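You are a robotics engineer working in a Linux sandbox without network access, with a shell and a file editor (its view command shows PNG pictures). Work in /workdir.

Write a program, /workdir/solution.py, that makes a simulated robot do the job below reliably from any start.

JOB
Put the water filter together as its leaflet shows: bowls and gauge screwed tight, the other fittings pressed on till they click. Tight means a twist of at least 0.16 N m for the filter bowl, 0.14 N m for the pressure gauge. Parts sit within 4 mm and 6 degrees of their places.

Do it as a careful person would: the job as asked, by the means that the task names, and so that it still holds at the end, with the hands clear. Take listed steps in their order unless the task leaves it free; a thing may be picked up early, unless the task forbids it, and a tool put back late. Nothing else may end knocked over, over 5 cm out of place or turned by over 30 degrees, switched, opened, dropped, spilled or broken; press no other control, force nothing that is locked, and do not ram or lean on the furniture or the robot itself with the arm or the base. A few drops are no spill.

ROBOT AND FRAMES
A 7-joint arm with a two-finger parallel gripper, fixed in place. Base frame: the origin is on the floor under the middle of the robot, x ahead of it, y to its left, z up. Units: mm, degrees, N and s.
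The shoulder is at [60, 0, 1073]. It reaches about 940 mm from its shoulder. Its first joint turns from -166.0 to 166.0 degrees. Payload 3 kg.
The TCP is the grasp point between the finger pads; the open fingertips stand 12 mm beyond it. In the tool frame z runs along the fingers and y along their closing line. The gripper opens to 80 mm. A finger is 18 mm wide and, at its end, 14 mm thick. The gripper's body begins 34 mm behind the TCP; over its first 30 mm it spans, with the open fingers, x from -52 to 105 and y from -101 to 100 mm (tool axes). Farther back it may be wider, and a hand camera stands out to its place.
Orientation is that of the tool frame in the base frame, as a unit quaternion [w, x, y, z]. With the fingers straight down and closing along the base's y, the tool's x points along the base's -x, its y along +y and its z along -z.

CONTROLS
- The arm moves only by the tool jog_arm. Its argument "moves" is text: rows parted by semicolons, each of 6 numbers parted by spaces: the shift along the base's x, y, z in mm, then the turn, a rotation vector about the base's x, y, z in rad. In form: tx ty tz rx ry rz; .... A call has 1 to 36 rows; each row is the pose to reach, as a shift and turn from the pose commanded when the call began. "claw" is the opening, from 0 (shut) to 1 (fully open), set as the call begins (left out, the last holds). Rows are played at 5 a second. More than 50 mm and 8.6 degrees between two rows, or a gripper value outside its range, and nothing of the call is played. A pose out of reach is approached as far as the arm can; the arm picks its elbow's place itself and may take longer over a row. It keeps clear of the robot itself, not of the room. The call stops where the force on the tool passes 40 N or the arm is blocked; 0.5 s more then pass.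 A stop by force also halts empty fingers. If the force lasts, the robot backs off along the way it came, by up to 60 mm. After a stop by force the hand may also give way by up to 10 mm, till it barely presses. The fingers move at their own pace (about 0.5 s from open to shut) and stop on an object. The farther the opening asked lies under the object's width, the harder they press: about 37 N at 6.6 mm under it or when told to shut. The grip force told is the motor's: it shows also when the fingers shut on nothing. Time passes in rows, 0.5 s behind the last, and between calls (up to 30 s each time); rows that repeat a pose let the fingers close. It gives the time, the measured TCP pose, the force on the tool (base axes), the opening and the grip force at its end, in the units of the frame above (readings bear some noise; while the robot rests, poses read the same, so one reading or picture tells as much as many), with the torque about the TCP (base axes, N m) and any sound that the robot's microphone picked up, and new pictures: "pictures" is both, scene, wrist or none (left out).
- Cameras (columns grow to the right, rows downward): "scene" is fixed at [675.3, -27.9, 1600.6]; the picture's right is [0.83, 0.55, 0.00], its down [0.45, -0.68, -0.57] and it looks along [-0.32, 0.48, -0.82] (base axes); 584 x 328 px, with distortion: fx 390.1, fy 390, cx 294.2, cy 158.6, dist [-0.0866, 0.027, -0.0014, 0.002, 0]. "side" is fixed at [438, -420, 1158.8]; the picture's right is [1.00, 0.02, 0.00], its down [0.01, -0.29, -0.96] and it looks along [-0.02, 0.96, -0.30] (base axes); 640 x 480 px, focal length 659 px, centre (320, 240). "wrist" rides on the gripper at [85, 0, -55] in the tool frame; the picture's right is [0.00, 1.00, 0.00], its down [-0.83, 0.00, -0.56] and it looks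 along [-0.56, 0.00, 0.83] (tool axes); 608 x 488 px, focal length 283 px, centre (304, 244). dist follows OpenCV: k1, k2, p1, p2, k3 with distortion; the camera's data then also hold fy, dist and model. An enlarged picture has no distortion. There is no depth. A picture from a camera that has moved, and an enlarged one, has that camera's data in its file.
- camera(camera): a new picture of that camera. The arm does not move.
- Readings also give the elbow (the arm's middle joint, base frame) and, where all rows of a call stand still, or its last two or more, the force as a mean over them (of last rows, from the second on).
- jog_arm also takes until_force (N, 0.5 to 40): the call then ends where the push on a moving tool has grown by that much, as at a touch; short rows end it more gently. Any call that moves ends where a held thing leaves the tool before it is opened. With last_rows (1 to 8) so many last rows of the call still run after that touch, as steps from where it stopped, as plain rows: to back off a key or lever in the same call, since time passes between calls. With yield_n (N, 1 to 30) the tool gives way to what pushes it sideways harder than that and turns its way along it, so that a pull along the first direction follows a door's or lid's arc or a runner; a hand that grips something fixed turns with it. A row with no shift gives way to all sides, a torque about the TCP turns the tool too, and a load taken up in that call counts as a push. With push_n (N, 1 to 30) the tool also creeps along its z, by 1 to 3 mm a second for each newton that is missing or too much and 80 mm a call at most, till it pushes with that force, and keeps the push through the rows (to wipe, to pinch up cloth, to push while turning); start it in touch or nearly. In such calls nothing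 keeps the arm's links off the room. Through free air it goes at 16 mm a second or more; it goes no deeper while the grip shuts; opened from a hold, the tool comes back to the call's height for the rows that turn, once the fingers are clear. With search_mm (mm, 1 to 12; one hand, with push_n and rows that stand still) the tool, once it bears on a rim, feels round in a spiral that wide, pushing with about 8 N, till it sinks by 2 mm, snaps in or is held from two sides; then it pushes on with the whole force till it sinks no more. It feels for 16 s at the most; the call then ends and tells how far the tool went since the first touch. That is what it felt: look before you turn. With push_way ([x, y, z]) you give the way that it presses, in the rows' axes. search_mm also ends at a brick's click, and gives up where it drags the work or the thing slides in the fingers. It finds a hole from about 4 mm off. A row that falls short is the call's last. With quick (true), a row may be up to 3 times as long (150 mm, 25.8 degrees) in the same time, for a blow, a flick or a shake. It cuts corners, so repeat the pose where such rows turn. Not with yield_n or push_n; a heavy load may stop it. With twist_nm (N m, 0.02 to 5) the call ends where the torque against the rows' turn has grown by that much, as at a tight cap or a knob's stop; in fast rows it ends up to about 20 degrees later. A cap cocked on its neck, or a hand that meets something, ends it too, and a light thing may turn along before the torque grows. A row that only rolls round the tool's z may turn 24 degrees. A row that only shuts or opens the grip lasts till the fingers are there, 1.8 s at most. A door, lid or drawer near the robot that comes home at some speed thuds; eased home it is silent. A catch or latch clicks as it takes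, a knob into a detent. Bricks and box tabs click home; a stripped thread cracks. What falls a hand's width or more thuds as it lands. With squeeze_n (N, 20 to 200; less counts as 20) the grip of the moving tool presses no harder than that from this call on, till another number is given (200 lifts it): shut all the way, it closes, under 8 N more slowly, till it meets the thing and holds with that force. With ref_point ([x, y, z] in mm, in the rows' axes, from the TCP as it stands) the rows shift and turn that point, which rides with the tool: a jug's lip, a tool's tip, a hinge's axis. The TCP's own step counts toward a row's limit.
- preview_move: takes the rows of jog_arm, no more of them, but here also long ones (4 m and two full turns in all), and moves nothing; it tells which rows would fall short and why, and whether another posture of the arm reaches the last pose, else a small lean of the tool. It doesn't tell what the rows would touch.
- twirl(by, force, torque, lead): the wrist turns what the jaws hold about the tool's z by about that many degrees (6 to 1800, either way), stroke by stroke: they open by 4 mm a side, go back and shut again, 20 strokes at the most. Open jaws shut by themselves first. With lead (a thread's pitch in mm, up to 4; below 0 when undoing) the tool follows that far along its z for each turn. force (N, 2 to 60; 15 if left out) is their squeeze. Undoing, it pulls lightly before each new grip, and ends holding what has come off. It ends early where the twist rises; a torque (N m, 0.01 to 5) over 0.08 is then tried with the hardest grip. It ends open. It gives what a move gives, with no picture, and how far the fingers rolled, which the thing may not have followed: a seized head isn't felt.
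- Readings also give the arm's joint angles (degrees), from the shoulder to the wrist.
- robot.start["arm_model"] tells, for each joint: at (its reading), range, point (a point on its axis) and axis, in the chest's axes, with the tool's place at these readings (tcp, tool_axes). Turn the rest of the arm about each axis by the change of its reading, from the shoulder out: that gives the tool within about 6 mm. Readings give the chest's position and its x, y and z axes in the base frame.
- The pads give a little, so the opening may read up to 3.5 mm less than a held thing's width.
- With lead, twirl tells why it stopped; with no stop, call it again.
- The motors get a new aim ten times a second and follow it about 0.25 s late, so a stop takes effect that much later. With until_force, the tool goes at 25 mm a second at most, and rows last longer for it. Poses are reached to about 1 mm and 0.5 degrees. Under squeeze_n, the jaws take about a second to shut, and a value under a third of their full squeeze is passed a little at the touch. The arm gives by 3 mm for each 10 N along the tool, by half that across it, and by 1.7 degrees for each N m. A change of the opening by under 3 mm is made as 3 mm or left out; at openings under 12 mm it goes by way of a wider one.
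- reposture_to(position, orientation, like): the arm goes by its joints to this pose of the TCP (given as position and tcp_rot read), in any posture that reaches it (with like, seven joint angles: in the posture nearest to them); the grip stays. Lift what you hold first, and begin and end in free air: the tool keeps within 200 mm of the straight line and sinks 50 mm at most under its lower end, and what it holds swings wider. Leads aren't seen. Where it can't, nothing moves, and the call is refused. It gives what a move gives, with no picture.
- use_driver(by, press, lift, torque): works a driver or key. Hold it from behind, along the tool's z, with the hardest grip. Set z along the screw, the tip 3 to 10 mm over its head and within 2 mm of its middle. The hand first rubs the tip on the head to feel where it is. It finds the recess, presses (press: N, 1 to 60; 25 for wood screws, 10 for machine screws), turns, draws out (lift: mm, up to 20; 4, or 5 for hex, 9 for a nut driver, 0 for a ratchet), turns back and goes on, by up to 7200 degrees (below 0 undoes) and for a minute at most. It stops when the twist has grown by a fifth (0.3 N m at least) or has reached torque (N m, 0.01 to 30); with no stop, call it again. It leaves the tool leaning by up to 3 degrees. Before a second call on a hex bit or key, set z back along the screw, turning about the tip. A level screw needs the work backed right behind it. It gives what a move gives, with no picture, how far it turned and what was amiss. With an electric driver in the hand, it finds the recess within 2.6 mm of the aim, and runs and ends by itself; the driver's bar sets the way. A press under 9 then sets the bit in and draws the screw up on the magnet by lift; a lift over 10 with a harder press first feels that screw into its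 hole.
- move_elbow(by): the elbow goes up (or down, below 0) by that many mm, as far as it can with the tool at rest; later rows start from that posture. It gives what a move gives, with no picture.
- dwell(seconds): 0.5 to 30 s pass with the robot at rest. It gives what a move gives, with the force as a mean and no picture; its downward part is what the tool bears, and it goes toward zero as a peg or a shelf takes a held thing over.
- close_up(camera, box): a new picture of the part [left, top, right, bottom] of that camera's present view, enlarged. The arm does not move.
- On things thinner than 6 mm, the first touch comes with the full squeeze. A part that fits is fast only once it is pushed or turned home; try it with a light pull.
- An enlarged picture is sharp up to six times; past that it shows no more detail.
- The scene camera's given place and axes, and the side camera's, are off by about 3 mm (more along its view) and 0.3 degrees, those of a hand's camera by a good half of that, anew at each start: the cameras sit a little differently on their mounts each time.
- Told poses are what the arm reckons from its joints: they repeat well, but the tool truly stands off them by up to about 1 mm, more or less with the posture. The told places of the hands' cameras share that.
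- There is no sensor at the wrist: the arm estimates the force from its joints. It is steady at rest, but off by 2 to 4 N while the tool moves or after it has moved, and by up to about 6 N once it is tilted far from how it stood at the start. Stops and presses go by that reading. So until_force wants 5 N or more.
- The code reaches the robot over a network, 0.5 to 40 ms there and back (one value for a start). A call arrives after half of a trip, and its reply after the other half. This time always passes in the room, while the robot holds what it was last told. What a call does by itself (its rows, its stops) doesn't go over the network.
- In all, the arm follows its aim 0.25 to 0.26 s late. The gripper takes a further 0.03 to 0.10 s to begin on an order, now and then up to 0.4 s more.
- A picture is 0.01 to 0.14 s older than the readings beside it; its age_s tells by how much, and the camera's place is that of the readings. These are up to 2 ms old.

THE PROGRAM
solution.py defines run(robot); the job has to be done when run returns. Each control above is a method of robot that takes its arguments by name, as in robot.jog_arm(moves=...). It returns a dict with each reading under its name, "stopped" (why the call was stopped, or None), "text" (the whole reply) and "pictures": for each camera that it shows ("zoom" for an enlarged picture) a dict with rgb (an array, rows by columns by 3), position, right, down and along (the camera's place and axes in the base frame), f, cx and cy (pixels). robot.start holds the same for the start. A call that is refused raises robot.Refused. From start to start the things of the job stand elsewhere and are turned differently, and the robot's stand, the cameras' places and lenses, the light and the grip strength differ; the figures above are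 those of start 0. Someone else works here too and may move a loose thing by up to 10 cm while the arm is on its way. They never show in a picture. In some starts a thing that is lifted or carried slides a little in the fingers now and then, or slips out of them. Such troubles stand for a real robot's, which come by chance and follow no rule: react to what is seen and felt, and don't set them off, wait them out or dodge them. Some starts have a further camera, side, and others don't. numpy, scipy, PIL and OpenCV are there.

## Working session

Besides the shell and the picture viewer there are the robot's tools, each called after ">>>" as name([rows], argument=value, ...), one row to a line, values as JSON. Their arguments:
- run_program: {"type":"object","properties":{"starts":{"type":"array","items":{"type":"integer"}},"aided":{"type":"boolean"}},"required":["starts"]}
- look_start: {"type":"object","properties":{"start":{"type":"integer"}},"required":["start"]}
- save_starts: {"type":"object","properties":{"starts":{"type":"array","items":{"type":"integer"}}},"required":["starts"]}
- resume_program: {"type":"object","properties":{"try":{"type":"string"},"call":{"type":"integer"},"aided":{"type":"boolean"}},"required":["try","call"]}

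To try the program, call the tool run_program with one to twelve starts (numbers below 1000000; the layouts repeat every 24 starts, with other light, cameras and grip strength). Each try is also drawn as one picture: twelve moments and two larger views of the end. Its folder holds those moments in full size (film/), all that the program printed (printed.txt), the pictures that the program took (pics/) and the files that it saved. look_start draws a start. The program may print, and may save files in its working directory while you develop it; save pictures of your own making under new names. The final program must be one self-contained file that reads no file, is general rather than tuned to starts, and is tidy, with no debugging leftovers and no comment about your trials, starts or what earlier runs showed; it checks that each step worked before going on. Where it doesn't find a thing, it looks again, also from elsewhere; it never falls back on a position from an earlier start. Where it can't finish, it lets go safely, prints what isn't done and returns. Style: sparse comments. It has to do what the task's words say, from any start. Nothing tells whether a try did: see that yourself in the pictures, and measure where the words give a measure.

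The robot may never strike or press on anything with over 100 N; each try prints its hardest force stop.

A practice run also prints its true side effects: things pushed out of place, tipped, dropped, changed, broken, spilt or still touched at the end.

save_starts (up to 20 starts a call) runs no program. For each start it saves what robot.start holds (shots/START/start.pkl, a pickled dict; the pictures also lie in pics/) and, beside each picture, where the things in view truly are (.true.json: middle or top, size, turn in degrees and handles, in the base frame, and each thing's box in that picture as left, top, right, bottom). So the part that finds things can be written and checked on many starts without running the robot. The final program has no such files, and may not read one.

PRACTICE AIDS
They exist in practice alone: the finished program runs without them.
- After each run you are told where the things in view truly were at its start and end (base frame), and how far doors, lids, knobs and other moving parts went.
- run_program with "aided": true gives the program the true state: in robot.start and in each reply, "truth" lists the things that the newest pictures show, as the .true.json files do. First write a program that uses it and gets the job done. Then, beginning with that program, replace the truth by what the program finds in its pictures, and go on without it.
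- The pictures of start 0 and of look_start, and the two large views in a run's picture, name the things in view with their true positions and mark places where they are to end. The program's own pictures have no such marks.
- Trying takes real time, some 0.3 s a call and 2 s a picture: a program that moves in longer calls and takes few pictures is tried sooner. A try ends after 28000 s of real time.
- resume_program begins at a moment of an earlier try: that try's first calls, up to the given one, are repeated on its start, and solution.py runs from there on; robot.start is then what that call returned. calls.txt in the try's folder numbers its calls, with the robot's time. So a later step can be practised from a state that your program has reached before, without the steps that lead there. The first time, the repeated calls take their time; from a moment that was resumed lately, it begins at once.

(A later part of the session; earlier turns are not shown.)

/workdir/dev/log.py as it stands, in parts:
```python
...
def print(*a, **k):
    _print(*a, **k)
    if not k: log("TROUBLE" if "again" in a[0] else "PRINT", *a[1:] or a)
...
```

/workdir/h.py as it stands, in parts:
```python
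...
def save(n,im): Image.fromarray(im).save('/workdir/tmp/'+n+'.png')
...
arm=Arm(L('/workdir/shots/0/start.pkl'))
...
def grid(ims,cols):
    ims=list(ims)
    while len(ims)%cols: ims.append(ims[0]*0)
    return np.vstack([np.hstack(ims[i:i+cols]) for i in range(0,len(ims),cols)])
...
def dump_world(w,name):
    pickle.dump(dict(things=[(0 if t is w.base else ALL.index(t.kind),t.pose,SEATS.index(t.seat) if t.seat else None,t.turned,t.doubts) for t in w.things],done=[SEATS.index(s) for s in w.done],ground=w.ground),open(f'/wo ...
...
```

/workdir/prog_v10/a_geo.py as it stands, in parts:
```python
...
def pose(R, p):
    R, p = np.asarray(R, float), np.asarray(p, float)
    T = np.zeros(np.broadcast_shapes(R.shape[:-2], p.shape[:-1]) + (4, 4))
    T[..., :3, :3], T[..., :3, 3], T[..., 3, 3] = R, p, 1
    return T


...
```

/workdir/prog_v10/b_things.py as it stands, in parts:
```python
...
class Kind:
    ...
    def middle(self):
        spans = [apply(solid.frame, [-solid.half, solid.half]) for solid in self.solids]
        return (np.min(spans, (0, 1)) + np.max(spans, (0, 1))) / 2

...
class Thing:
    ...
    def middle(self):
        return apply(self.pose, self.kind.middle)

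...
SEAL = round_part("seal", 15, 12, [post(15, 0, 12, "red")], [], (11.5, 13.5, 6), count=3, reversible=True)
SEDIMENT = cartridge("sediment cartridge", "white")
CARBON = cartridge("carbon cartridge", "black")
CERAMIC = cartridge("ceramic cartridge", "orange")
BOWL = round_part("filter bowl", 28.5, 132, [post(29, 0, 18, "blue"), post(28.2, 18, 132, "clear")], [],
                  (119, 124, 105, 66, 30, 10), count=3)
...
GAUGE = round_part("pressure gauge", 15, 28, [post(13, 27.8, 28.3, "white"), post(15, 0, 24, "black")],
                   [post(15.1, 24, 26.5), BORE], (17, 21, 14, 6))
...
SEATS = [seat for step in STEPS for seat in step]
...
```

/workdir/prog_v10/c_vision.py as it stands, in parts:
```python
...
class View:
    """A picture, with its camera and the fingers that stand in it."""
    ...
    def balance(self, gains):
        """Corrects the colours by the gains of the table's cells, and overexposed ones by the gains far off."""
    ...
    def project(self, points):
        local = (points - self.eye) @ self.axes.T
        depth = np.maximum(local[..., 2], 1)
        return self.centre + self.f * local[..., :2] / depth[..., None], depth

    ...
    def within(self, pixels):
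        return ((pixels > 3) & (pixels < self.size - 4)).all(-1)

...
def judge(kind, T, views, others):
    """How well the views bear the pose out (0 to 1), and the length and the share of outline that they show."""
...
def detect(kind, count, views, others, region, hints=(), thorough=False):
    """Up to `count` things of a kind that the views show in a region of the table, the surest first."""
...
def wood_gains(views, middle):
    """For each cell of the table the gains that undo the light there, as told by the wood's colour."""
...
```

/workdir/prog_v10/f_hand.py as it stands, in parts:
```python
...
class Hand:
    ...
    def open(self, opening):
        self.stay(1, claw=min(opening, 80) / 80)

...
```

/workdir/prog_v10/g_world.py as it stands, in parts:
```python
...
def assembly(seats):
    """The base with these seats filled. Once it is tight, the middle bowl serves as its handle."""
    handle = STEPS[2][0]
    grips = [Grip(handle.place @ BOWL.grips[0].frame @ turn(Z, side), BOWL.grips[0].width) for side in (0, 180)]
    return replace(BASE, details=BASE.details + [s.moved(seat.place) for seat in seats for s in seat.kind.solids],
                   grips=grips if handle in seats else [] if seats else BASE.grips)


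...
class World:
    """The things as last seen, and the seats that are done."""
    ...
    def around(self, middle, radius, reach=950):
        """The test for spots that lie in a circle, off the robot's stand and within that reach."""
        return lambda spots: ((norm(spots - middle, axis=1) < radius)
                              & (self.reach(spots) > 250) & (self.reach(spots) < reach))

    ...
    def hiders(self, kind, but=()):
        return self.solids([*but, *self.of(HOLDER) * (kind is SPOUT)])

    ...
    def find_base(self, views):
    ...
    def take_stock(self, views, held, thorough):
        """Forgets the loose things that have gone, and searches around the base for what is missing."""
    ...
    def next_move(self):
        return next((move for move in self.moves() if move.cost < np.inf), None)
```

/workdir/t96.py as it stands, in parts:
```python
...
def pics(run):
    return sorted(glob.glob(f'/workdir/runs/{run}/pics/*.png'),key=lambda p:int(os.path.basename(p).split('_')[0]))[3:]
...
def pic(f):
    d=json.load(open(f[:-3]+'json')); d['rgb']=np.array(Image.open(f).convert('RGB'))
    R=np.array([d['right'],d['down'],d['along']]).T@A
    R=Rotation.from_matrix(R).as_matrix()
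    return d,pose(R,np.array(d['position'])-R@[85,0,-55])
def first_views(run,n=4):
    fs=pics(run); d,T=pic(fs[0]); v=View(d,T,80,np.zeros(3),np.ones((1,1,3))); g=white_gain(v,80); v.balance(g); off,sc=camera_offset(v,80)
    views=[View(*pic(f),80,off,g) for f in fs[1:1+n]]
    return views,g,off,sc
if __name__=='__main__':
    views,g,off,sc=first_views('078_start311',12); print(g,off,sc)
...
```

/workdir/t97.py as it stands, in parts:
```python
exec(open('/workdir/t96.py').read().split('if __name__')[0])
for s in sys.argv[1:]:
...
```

View /workdir/runs/079_start321/film.png

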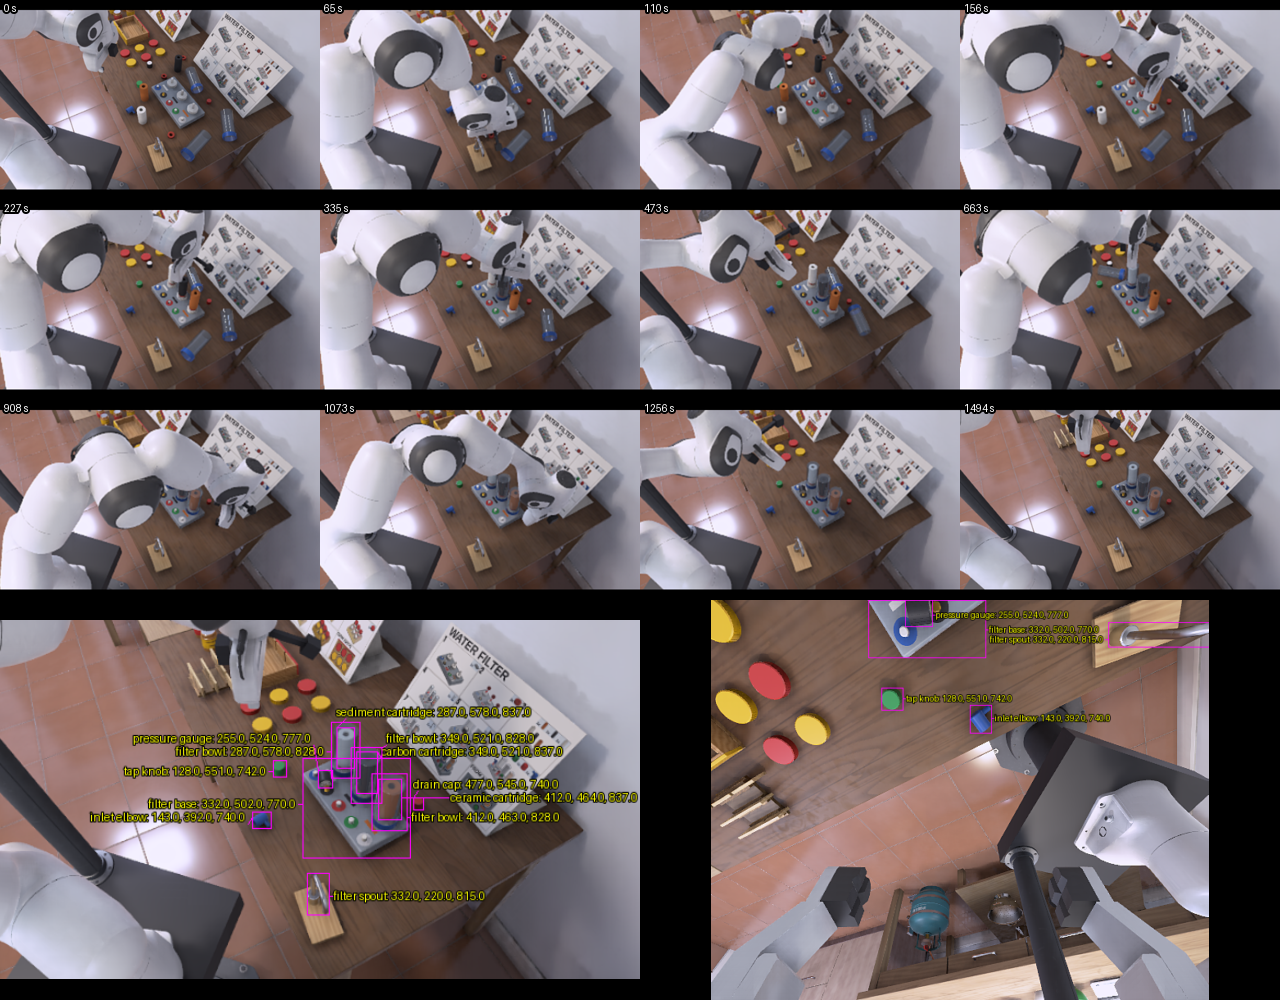

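View /workdir/runs/079_start327/film.png

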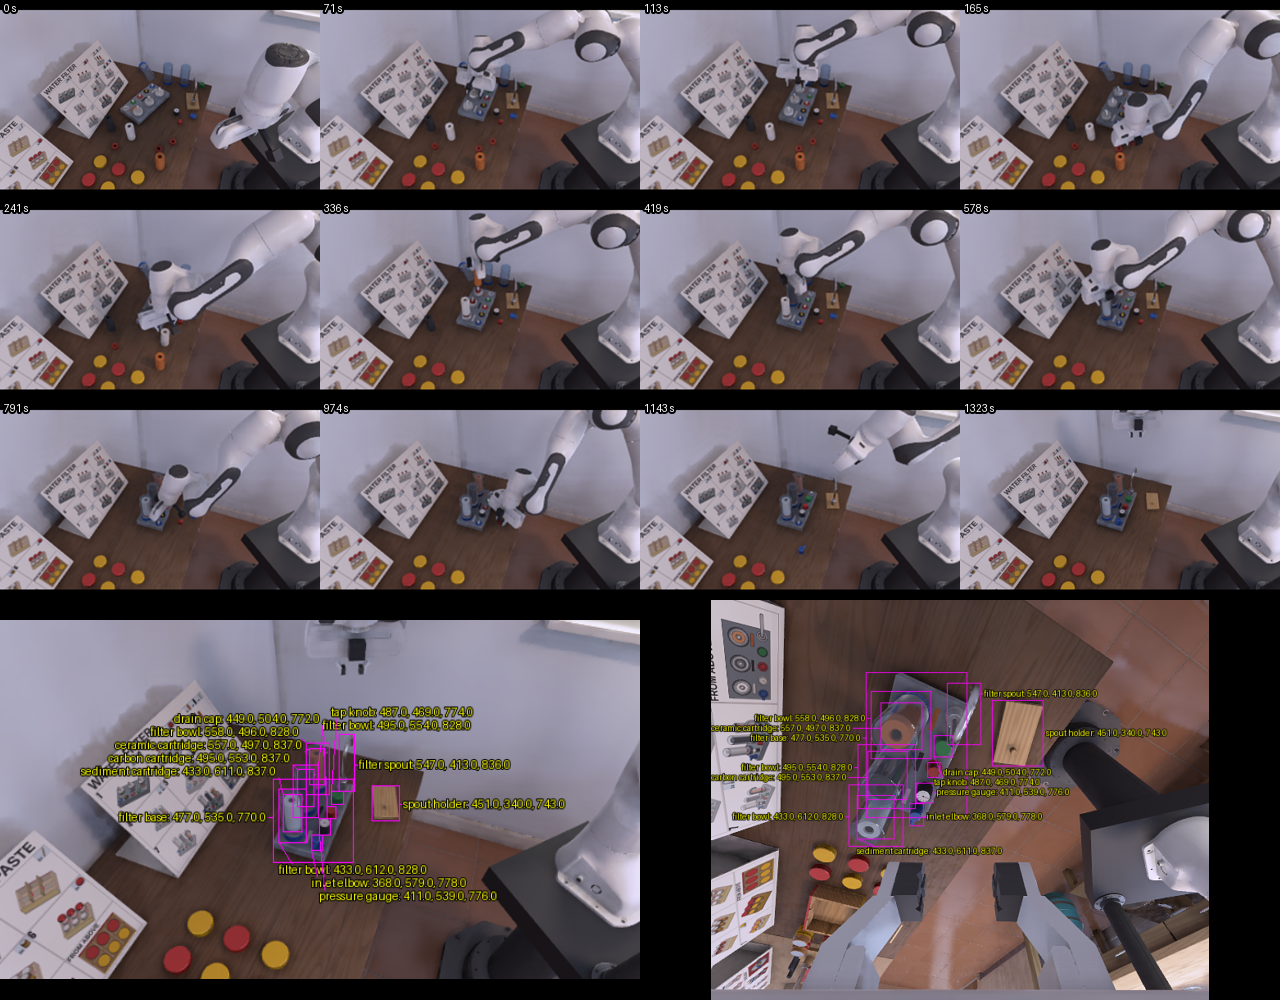

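```bash
cd /workdir; ls -l --time-style=full-iso runs/079_start3*/printed.txt | awk '{print $7,$9}'; export OMP_NUM_THREADS=1; cat > t98.py <<'E'
exec(open('/workdir/t96.py').read().split('if __name__')[0])
fs=pics('079_start321'); ims=[]
for f in fs[-52:]:
    d,T=pic(f); v=View(d,T,80,np.zeros(3),np.ones((1,1,3))); u=v.project(np.array([255,524,777.]))[0]
    if v.within(u):
        im=cv2.resize(cv2.getRectSubPix(d['rgb'],(100,100),(float(u[0]),float(u[1]))),None,fx=2,fy=2,interpolation=cv2.INTER_CUBIC)
        cv2.putText(im,os.path.basename(f)[:3]+' z%d'%d['position'][2],(3,14),0,0.5,(255,255,0),1); ims.append(im)
save('top',grid(ims[:36],6))
E
python3 t98.py
```

```text
05:51:31.513670964 runs/079_start312/printed.txt
05:51:42.177670508 runs/079_start313/printed.txt
05:50:04.521674680 runs/079_start314/printed.txt
05:50:36.889673298 runs/079_start315/printed.txt
05:51:55.133669955 runs/079_start316/printed.txt
05:55:37.133765102 runs/079_start317/printed.txt
05:51:08.797671934 runs/079_start318/printed.txt
05:54:58.090190379 runs/079_start319/printed.txt
05:49:52.817675180 runs/079_start320/printed.txt
05:59:46.895623235 runs/079_start321/printed.txt
05:47:57.361680113 runs/079_start322/printed.txt
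05:51:53.757670014 runs/079_start327/printed.txt
```

View /workdir/tmp/top.png

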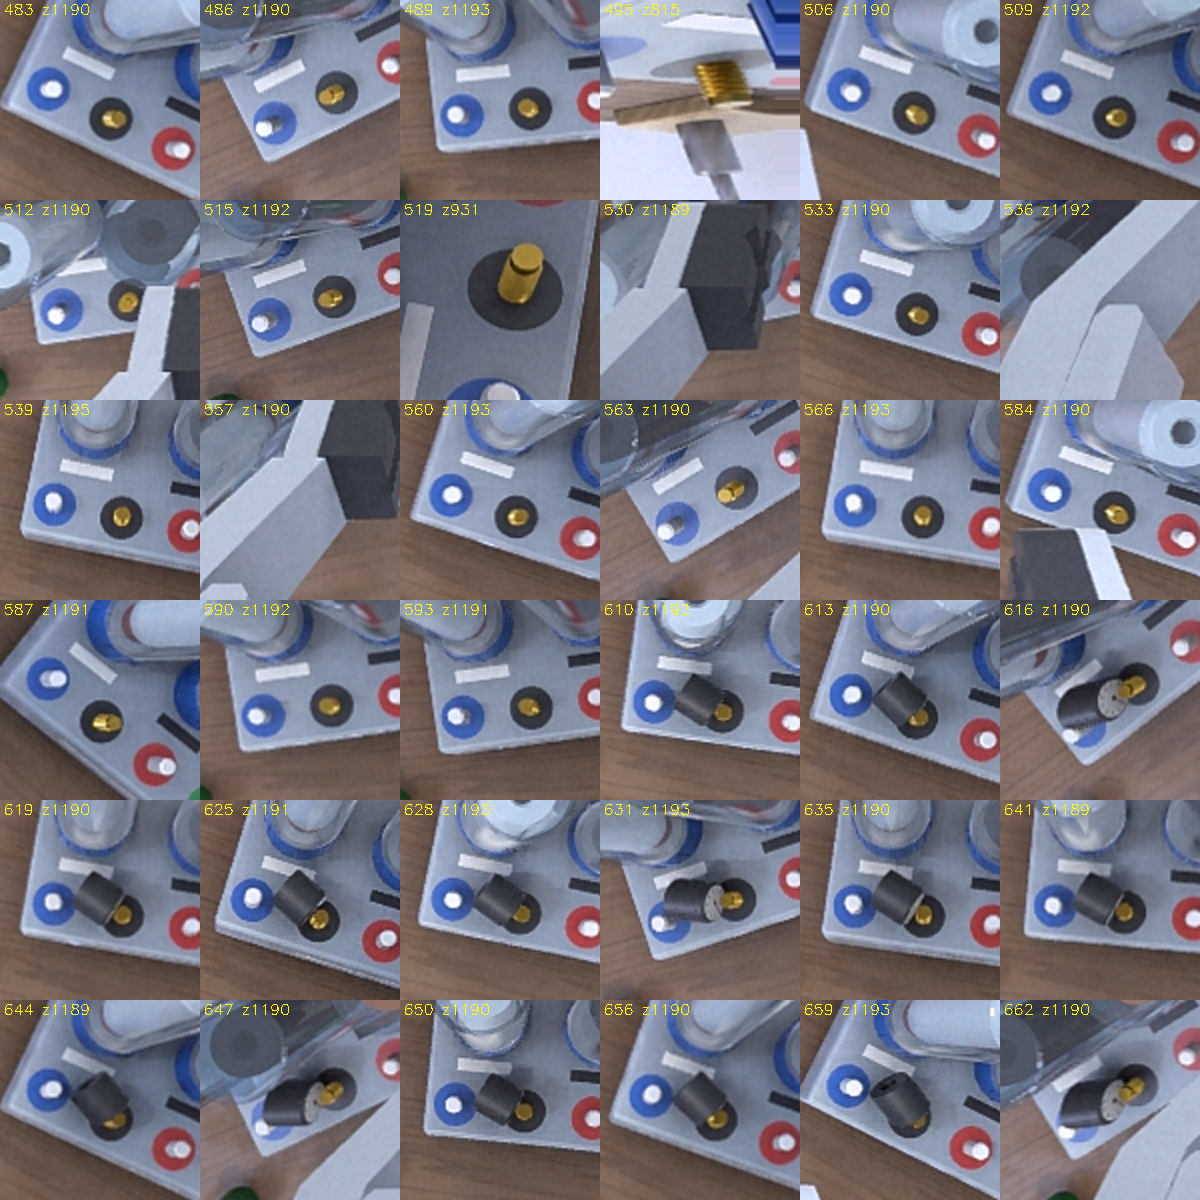

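```bash
cd /workdir; export OMP_NUM_THREADS=1; cat > t99.py <<'E'
exec(open('/workdir/t96.py').read().split('if __name__')[0])
run='079_start321'
views,g,off,sc=first_views(run); w=World(arm); arm.mishaps=[]
g=g*wood_gains(views,np.array([332,502.]))
for v in views: v.balance(g)
w.find_base(views); w.take_stock(views,None,False)
w.things=[t for t in w.things if t.kind not in (SEAL,SEDIMENT,CARBON,CERAMIC,BOWL,GAUGE)]
w.done=SEATS[:9]; w.base.kind=assembly(w.done); w.site=w.base.pose
dump_world(w,'321'); pickle.dump((g,off),open('/workdir/tmp/g321.pkl','wb'))
fs=[f for f in pics(run) if int(os.path.basename(f).split('_')[0])>=610]
print([os.path.basename(f)[:3] for f in fs])
for k in range(0,12,4):
    vs=[View(*pic(f),80,off,g) for f in fs[k:k+4]]; w.find_base(vs); t=time.time()
    f=detect(GAUGE,1,vs,w.hiders(GAUGE),w.around(w.base.pose[:2,3],520),thorough=True)
    print(k,[(x.middle.round(),x.pose[:3,2].round(2),judge(GAUGE,x.pose,vs,w.hiders(GAUGE))) for x in f],round(time.time()-t),flush=True)
    if f:
        w.things+=f; dump_world(w,'321_%d'%k); t=time.time(); m=w.next_move(); print(m and (m.thing.kind.name,m.goal,m.cost),time.time()-t,flush=True); w.things.remove(f[0])
E
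timeout 420 python3 t99.py
```

```text
['610', '613', '616', '619', '625', '628', '631', '635', '641', '644', '647', '650', '656', '659', '662', '665', '672', '675', '678', '681', '687', '690', '693', '696', '703', '706', '709', '712']
0 [(array([385., 104., 744.]), array([-0.,  0.,  1.]), (np.float64(0.5905430773468864), np.float64(138.93316312929434), np.float64(0.6137639450360717)))] 96
('pressure gauge', 'seat', np.float64(2.0257196548871494)) 0.28841137886047363
4 [(array([252., 528., 781.]), array([-0.4,  0.9, -0. ]), (np.float64(0.511053375017709), np.float64(486.85214489108967), np.float64(2.4779874046309702)))] 96
('pressure gauge', 'table', np.float64(14.199727194737903)) 0.9928572177886963
8 [(array([506., 651., 759.]), array([-0.8, -0.5, -0. ]), (np.float64(0.45519876040600726), np.float64(463.7799327360388), np.float64(2.2190118400334824)))] 93
None 1.7008559703826904
```

```bash
cd /workdir; md5sum solution.py runs/079_start327/solution.py; grep -c "truth\|pickle\|log(\"" solution.py; python3 -m py_compile solution.py && echo compiles; grep -c "left the tool" runs/079_start3*/printed.txt | grep -v ":0"
```

```text
4367ce02a20a36c2419d29fc54c1c7fe  solution.py
4367ce02a20a36c2419d29fc54c1c7fe  runs/079_start327/solution.py
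0
compiles
runs/079_start317/printed.txt:3
runs/079_start318/printed.txt:1
runs/079_start319/printed.txt:1
runs/079_start321/printed.txt:3
```

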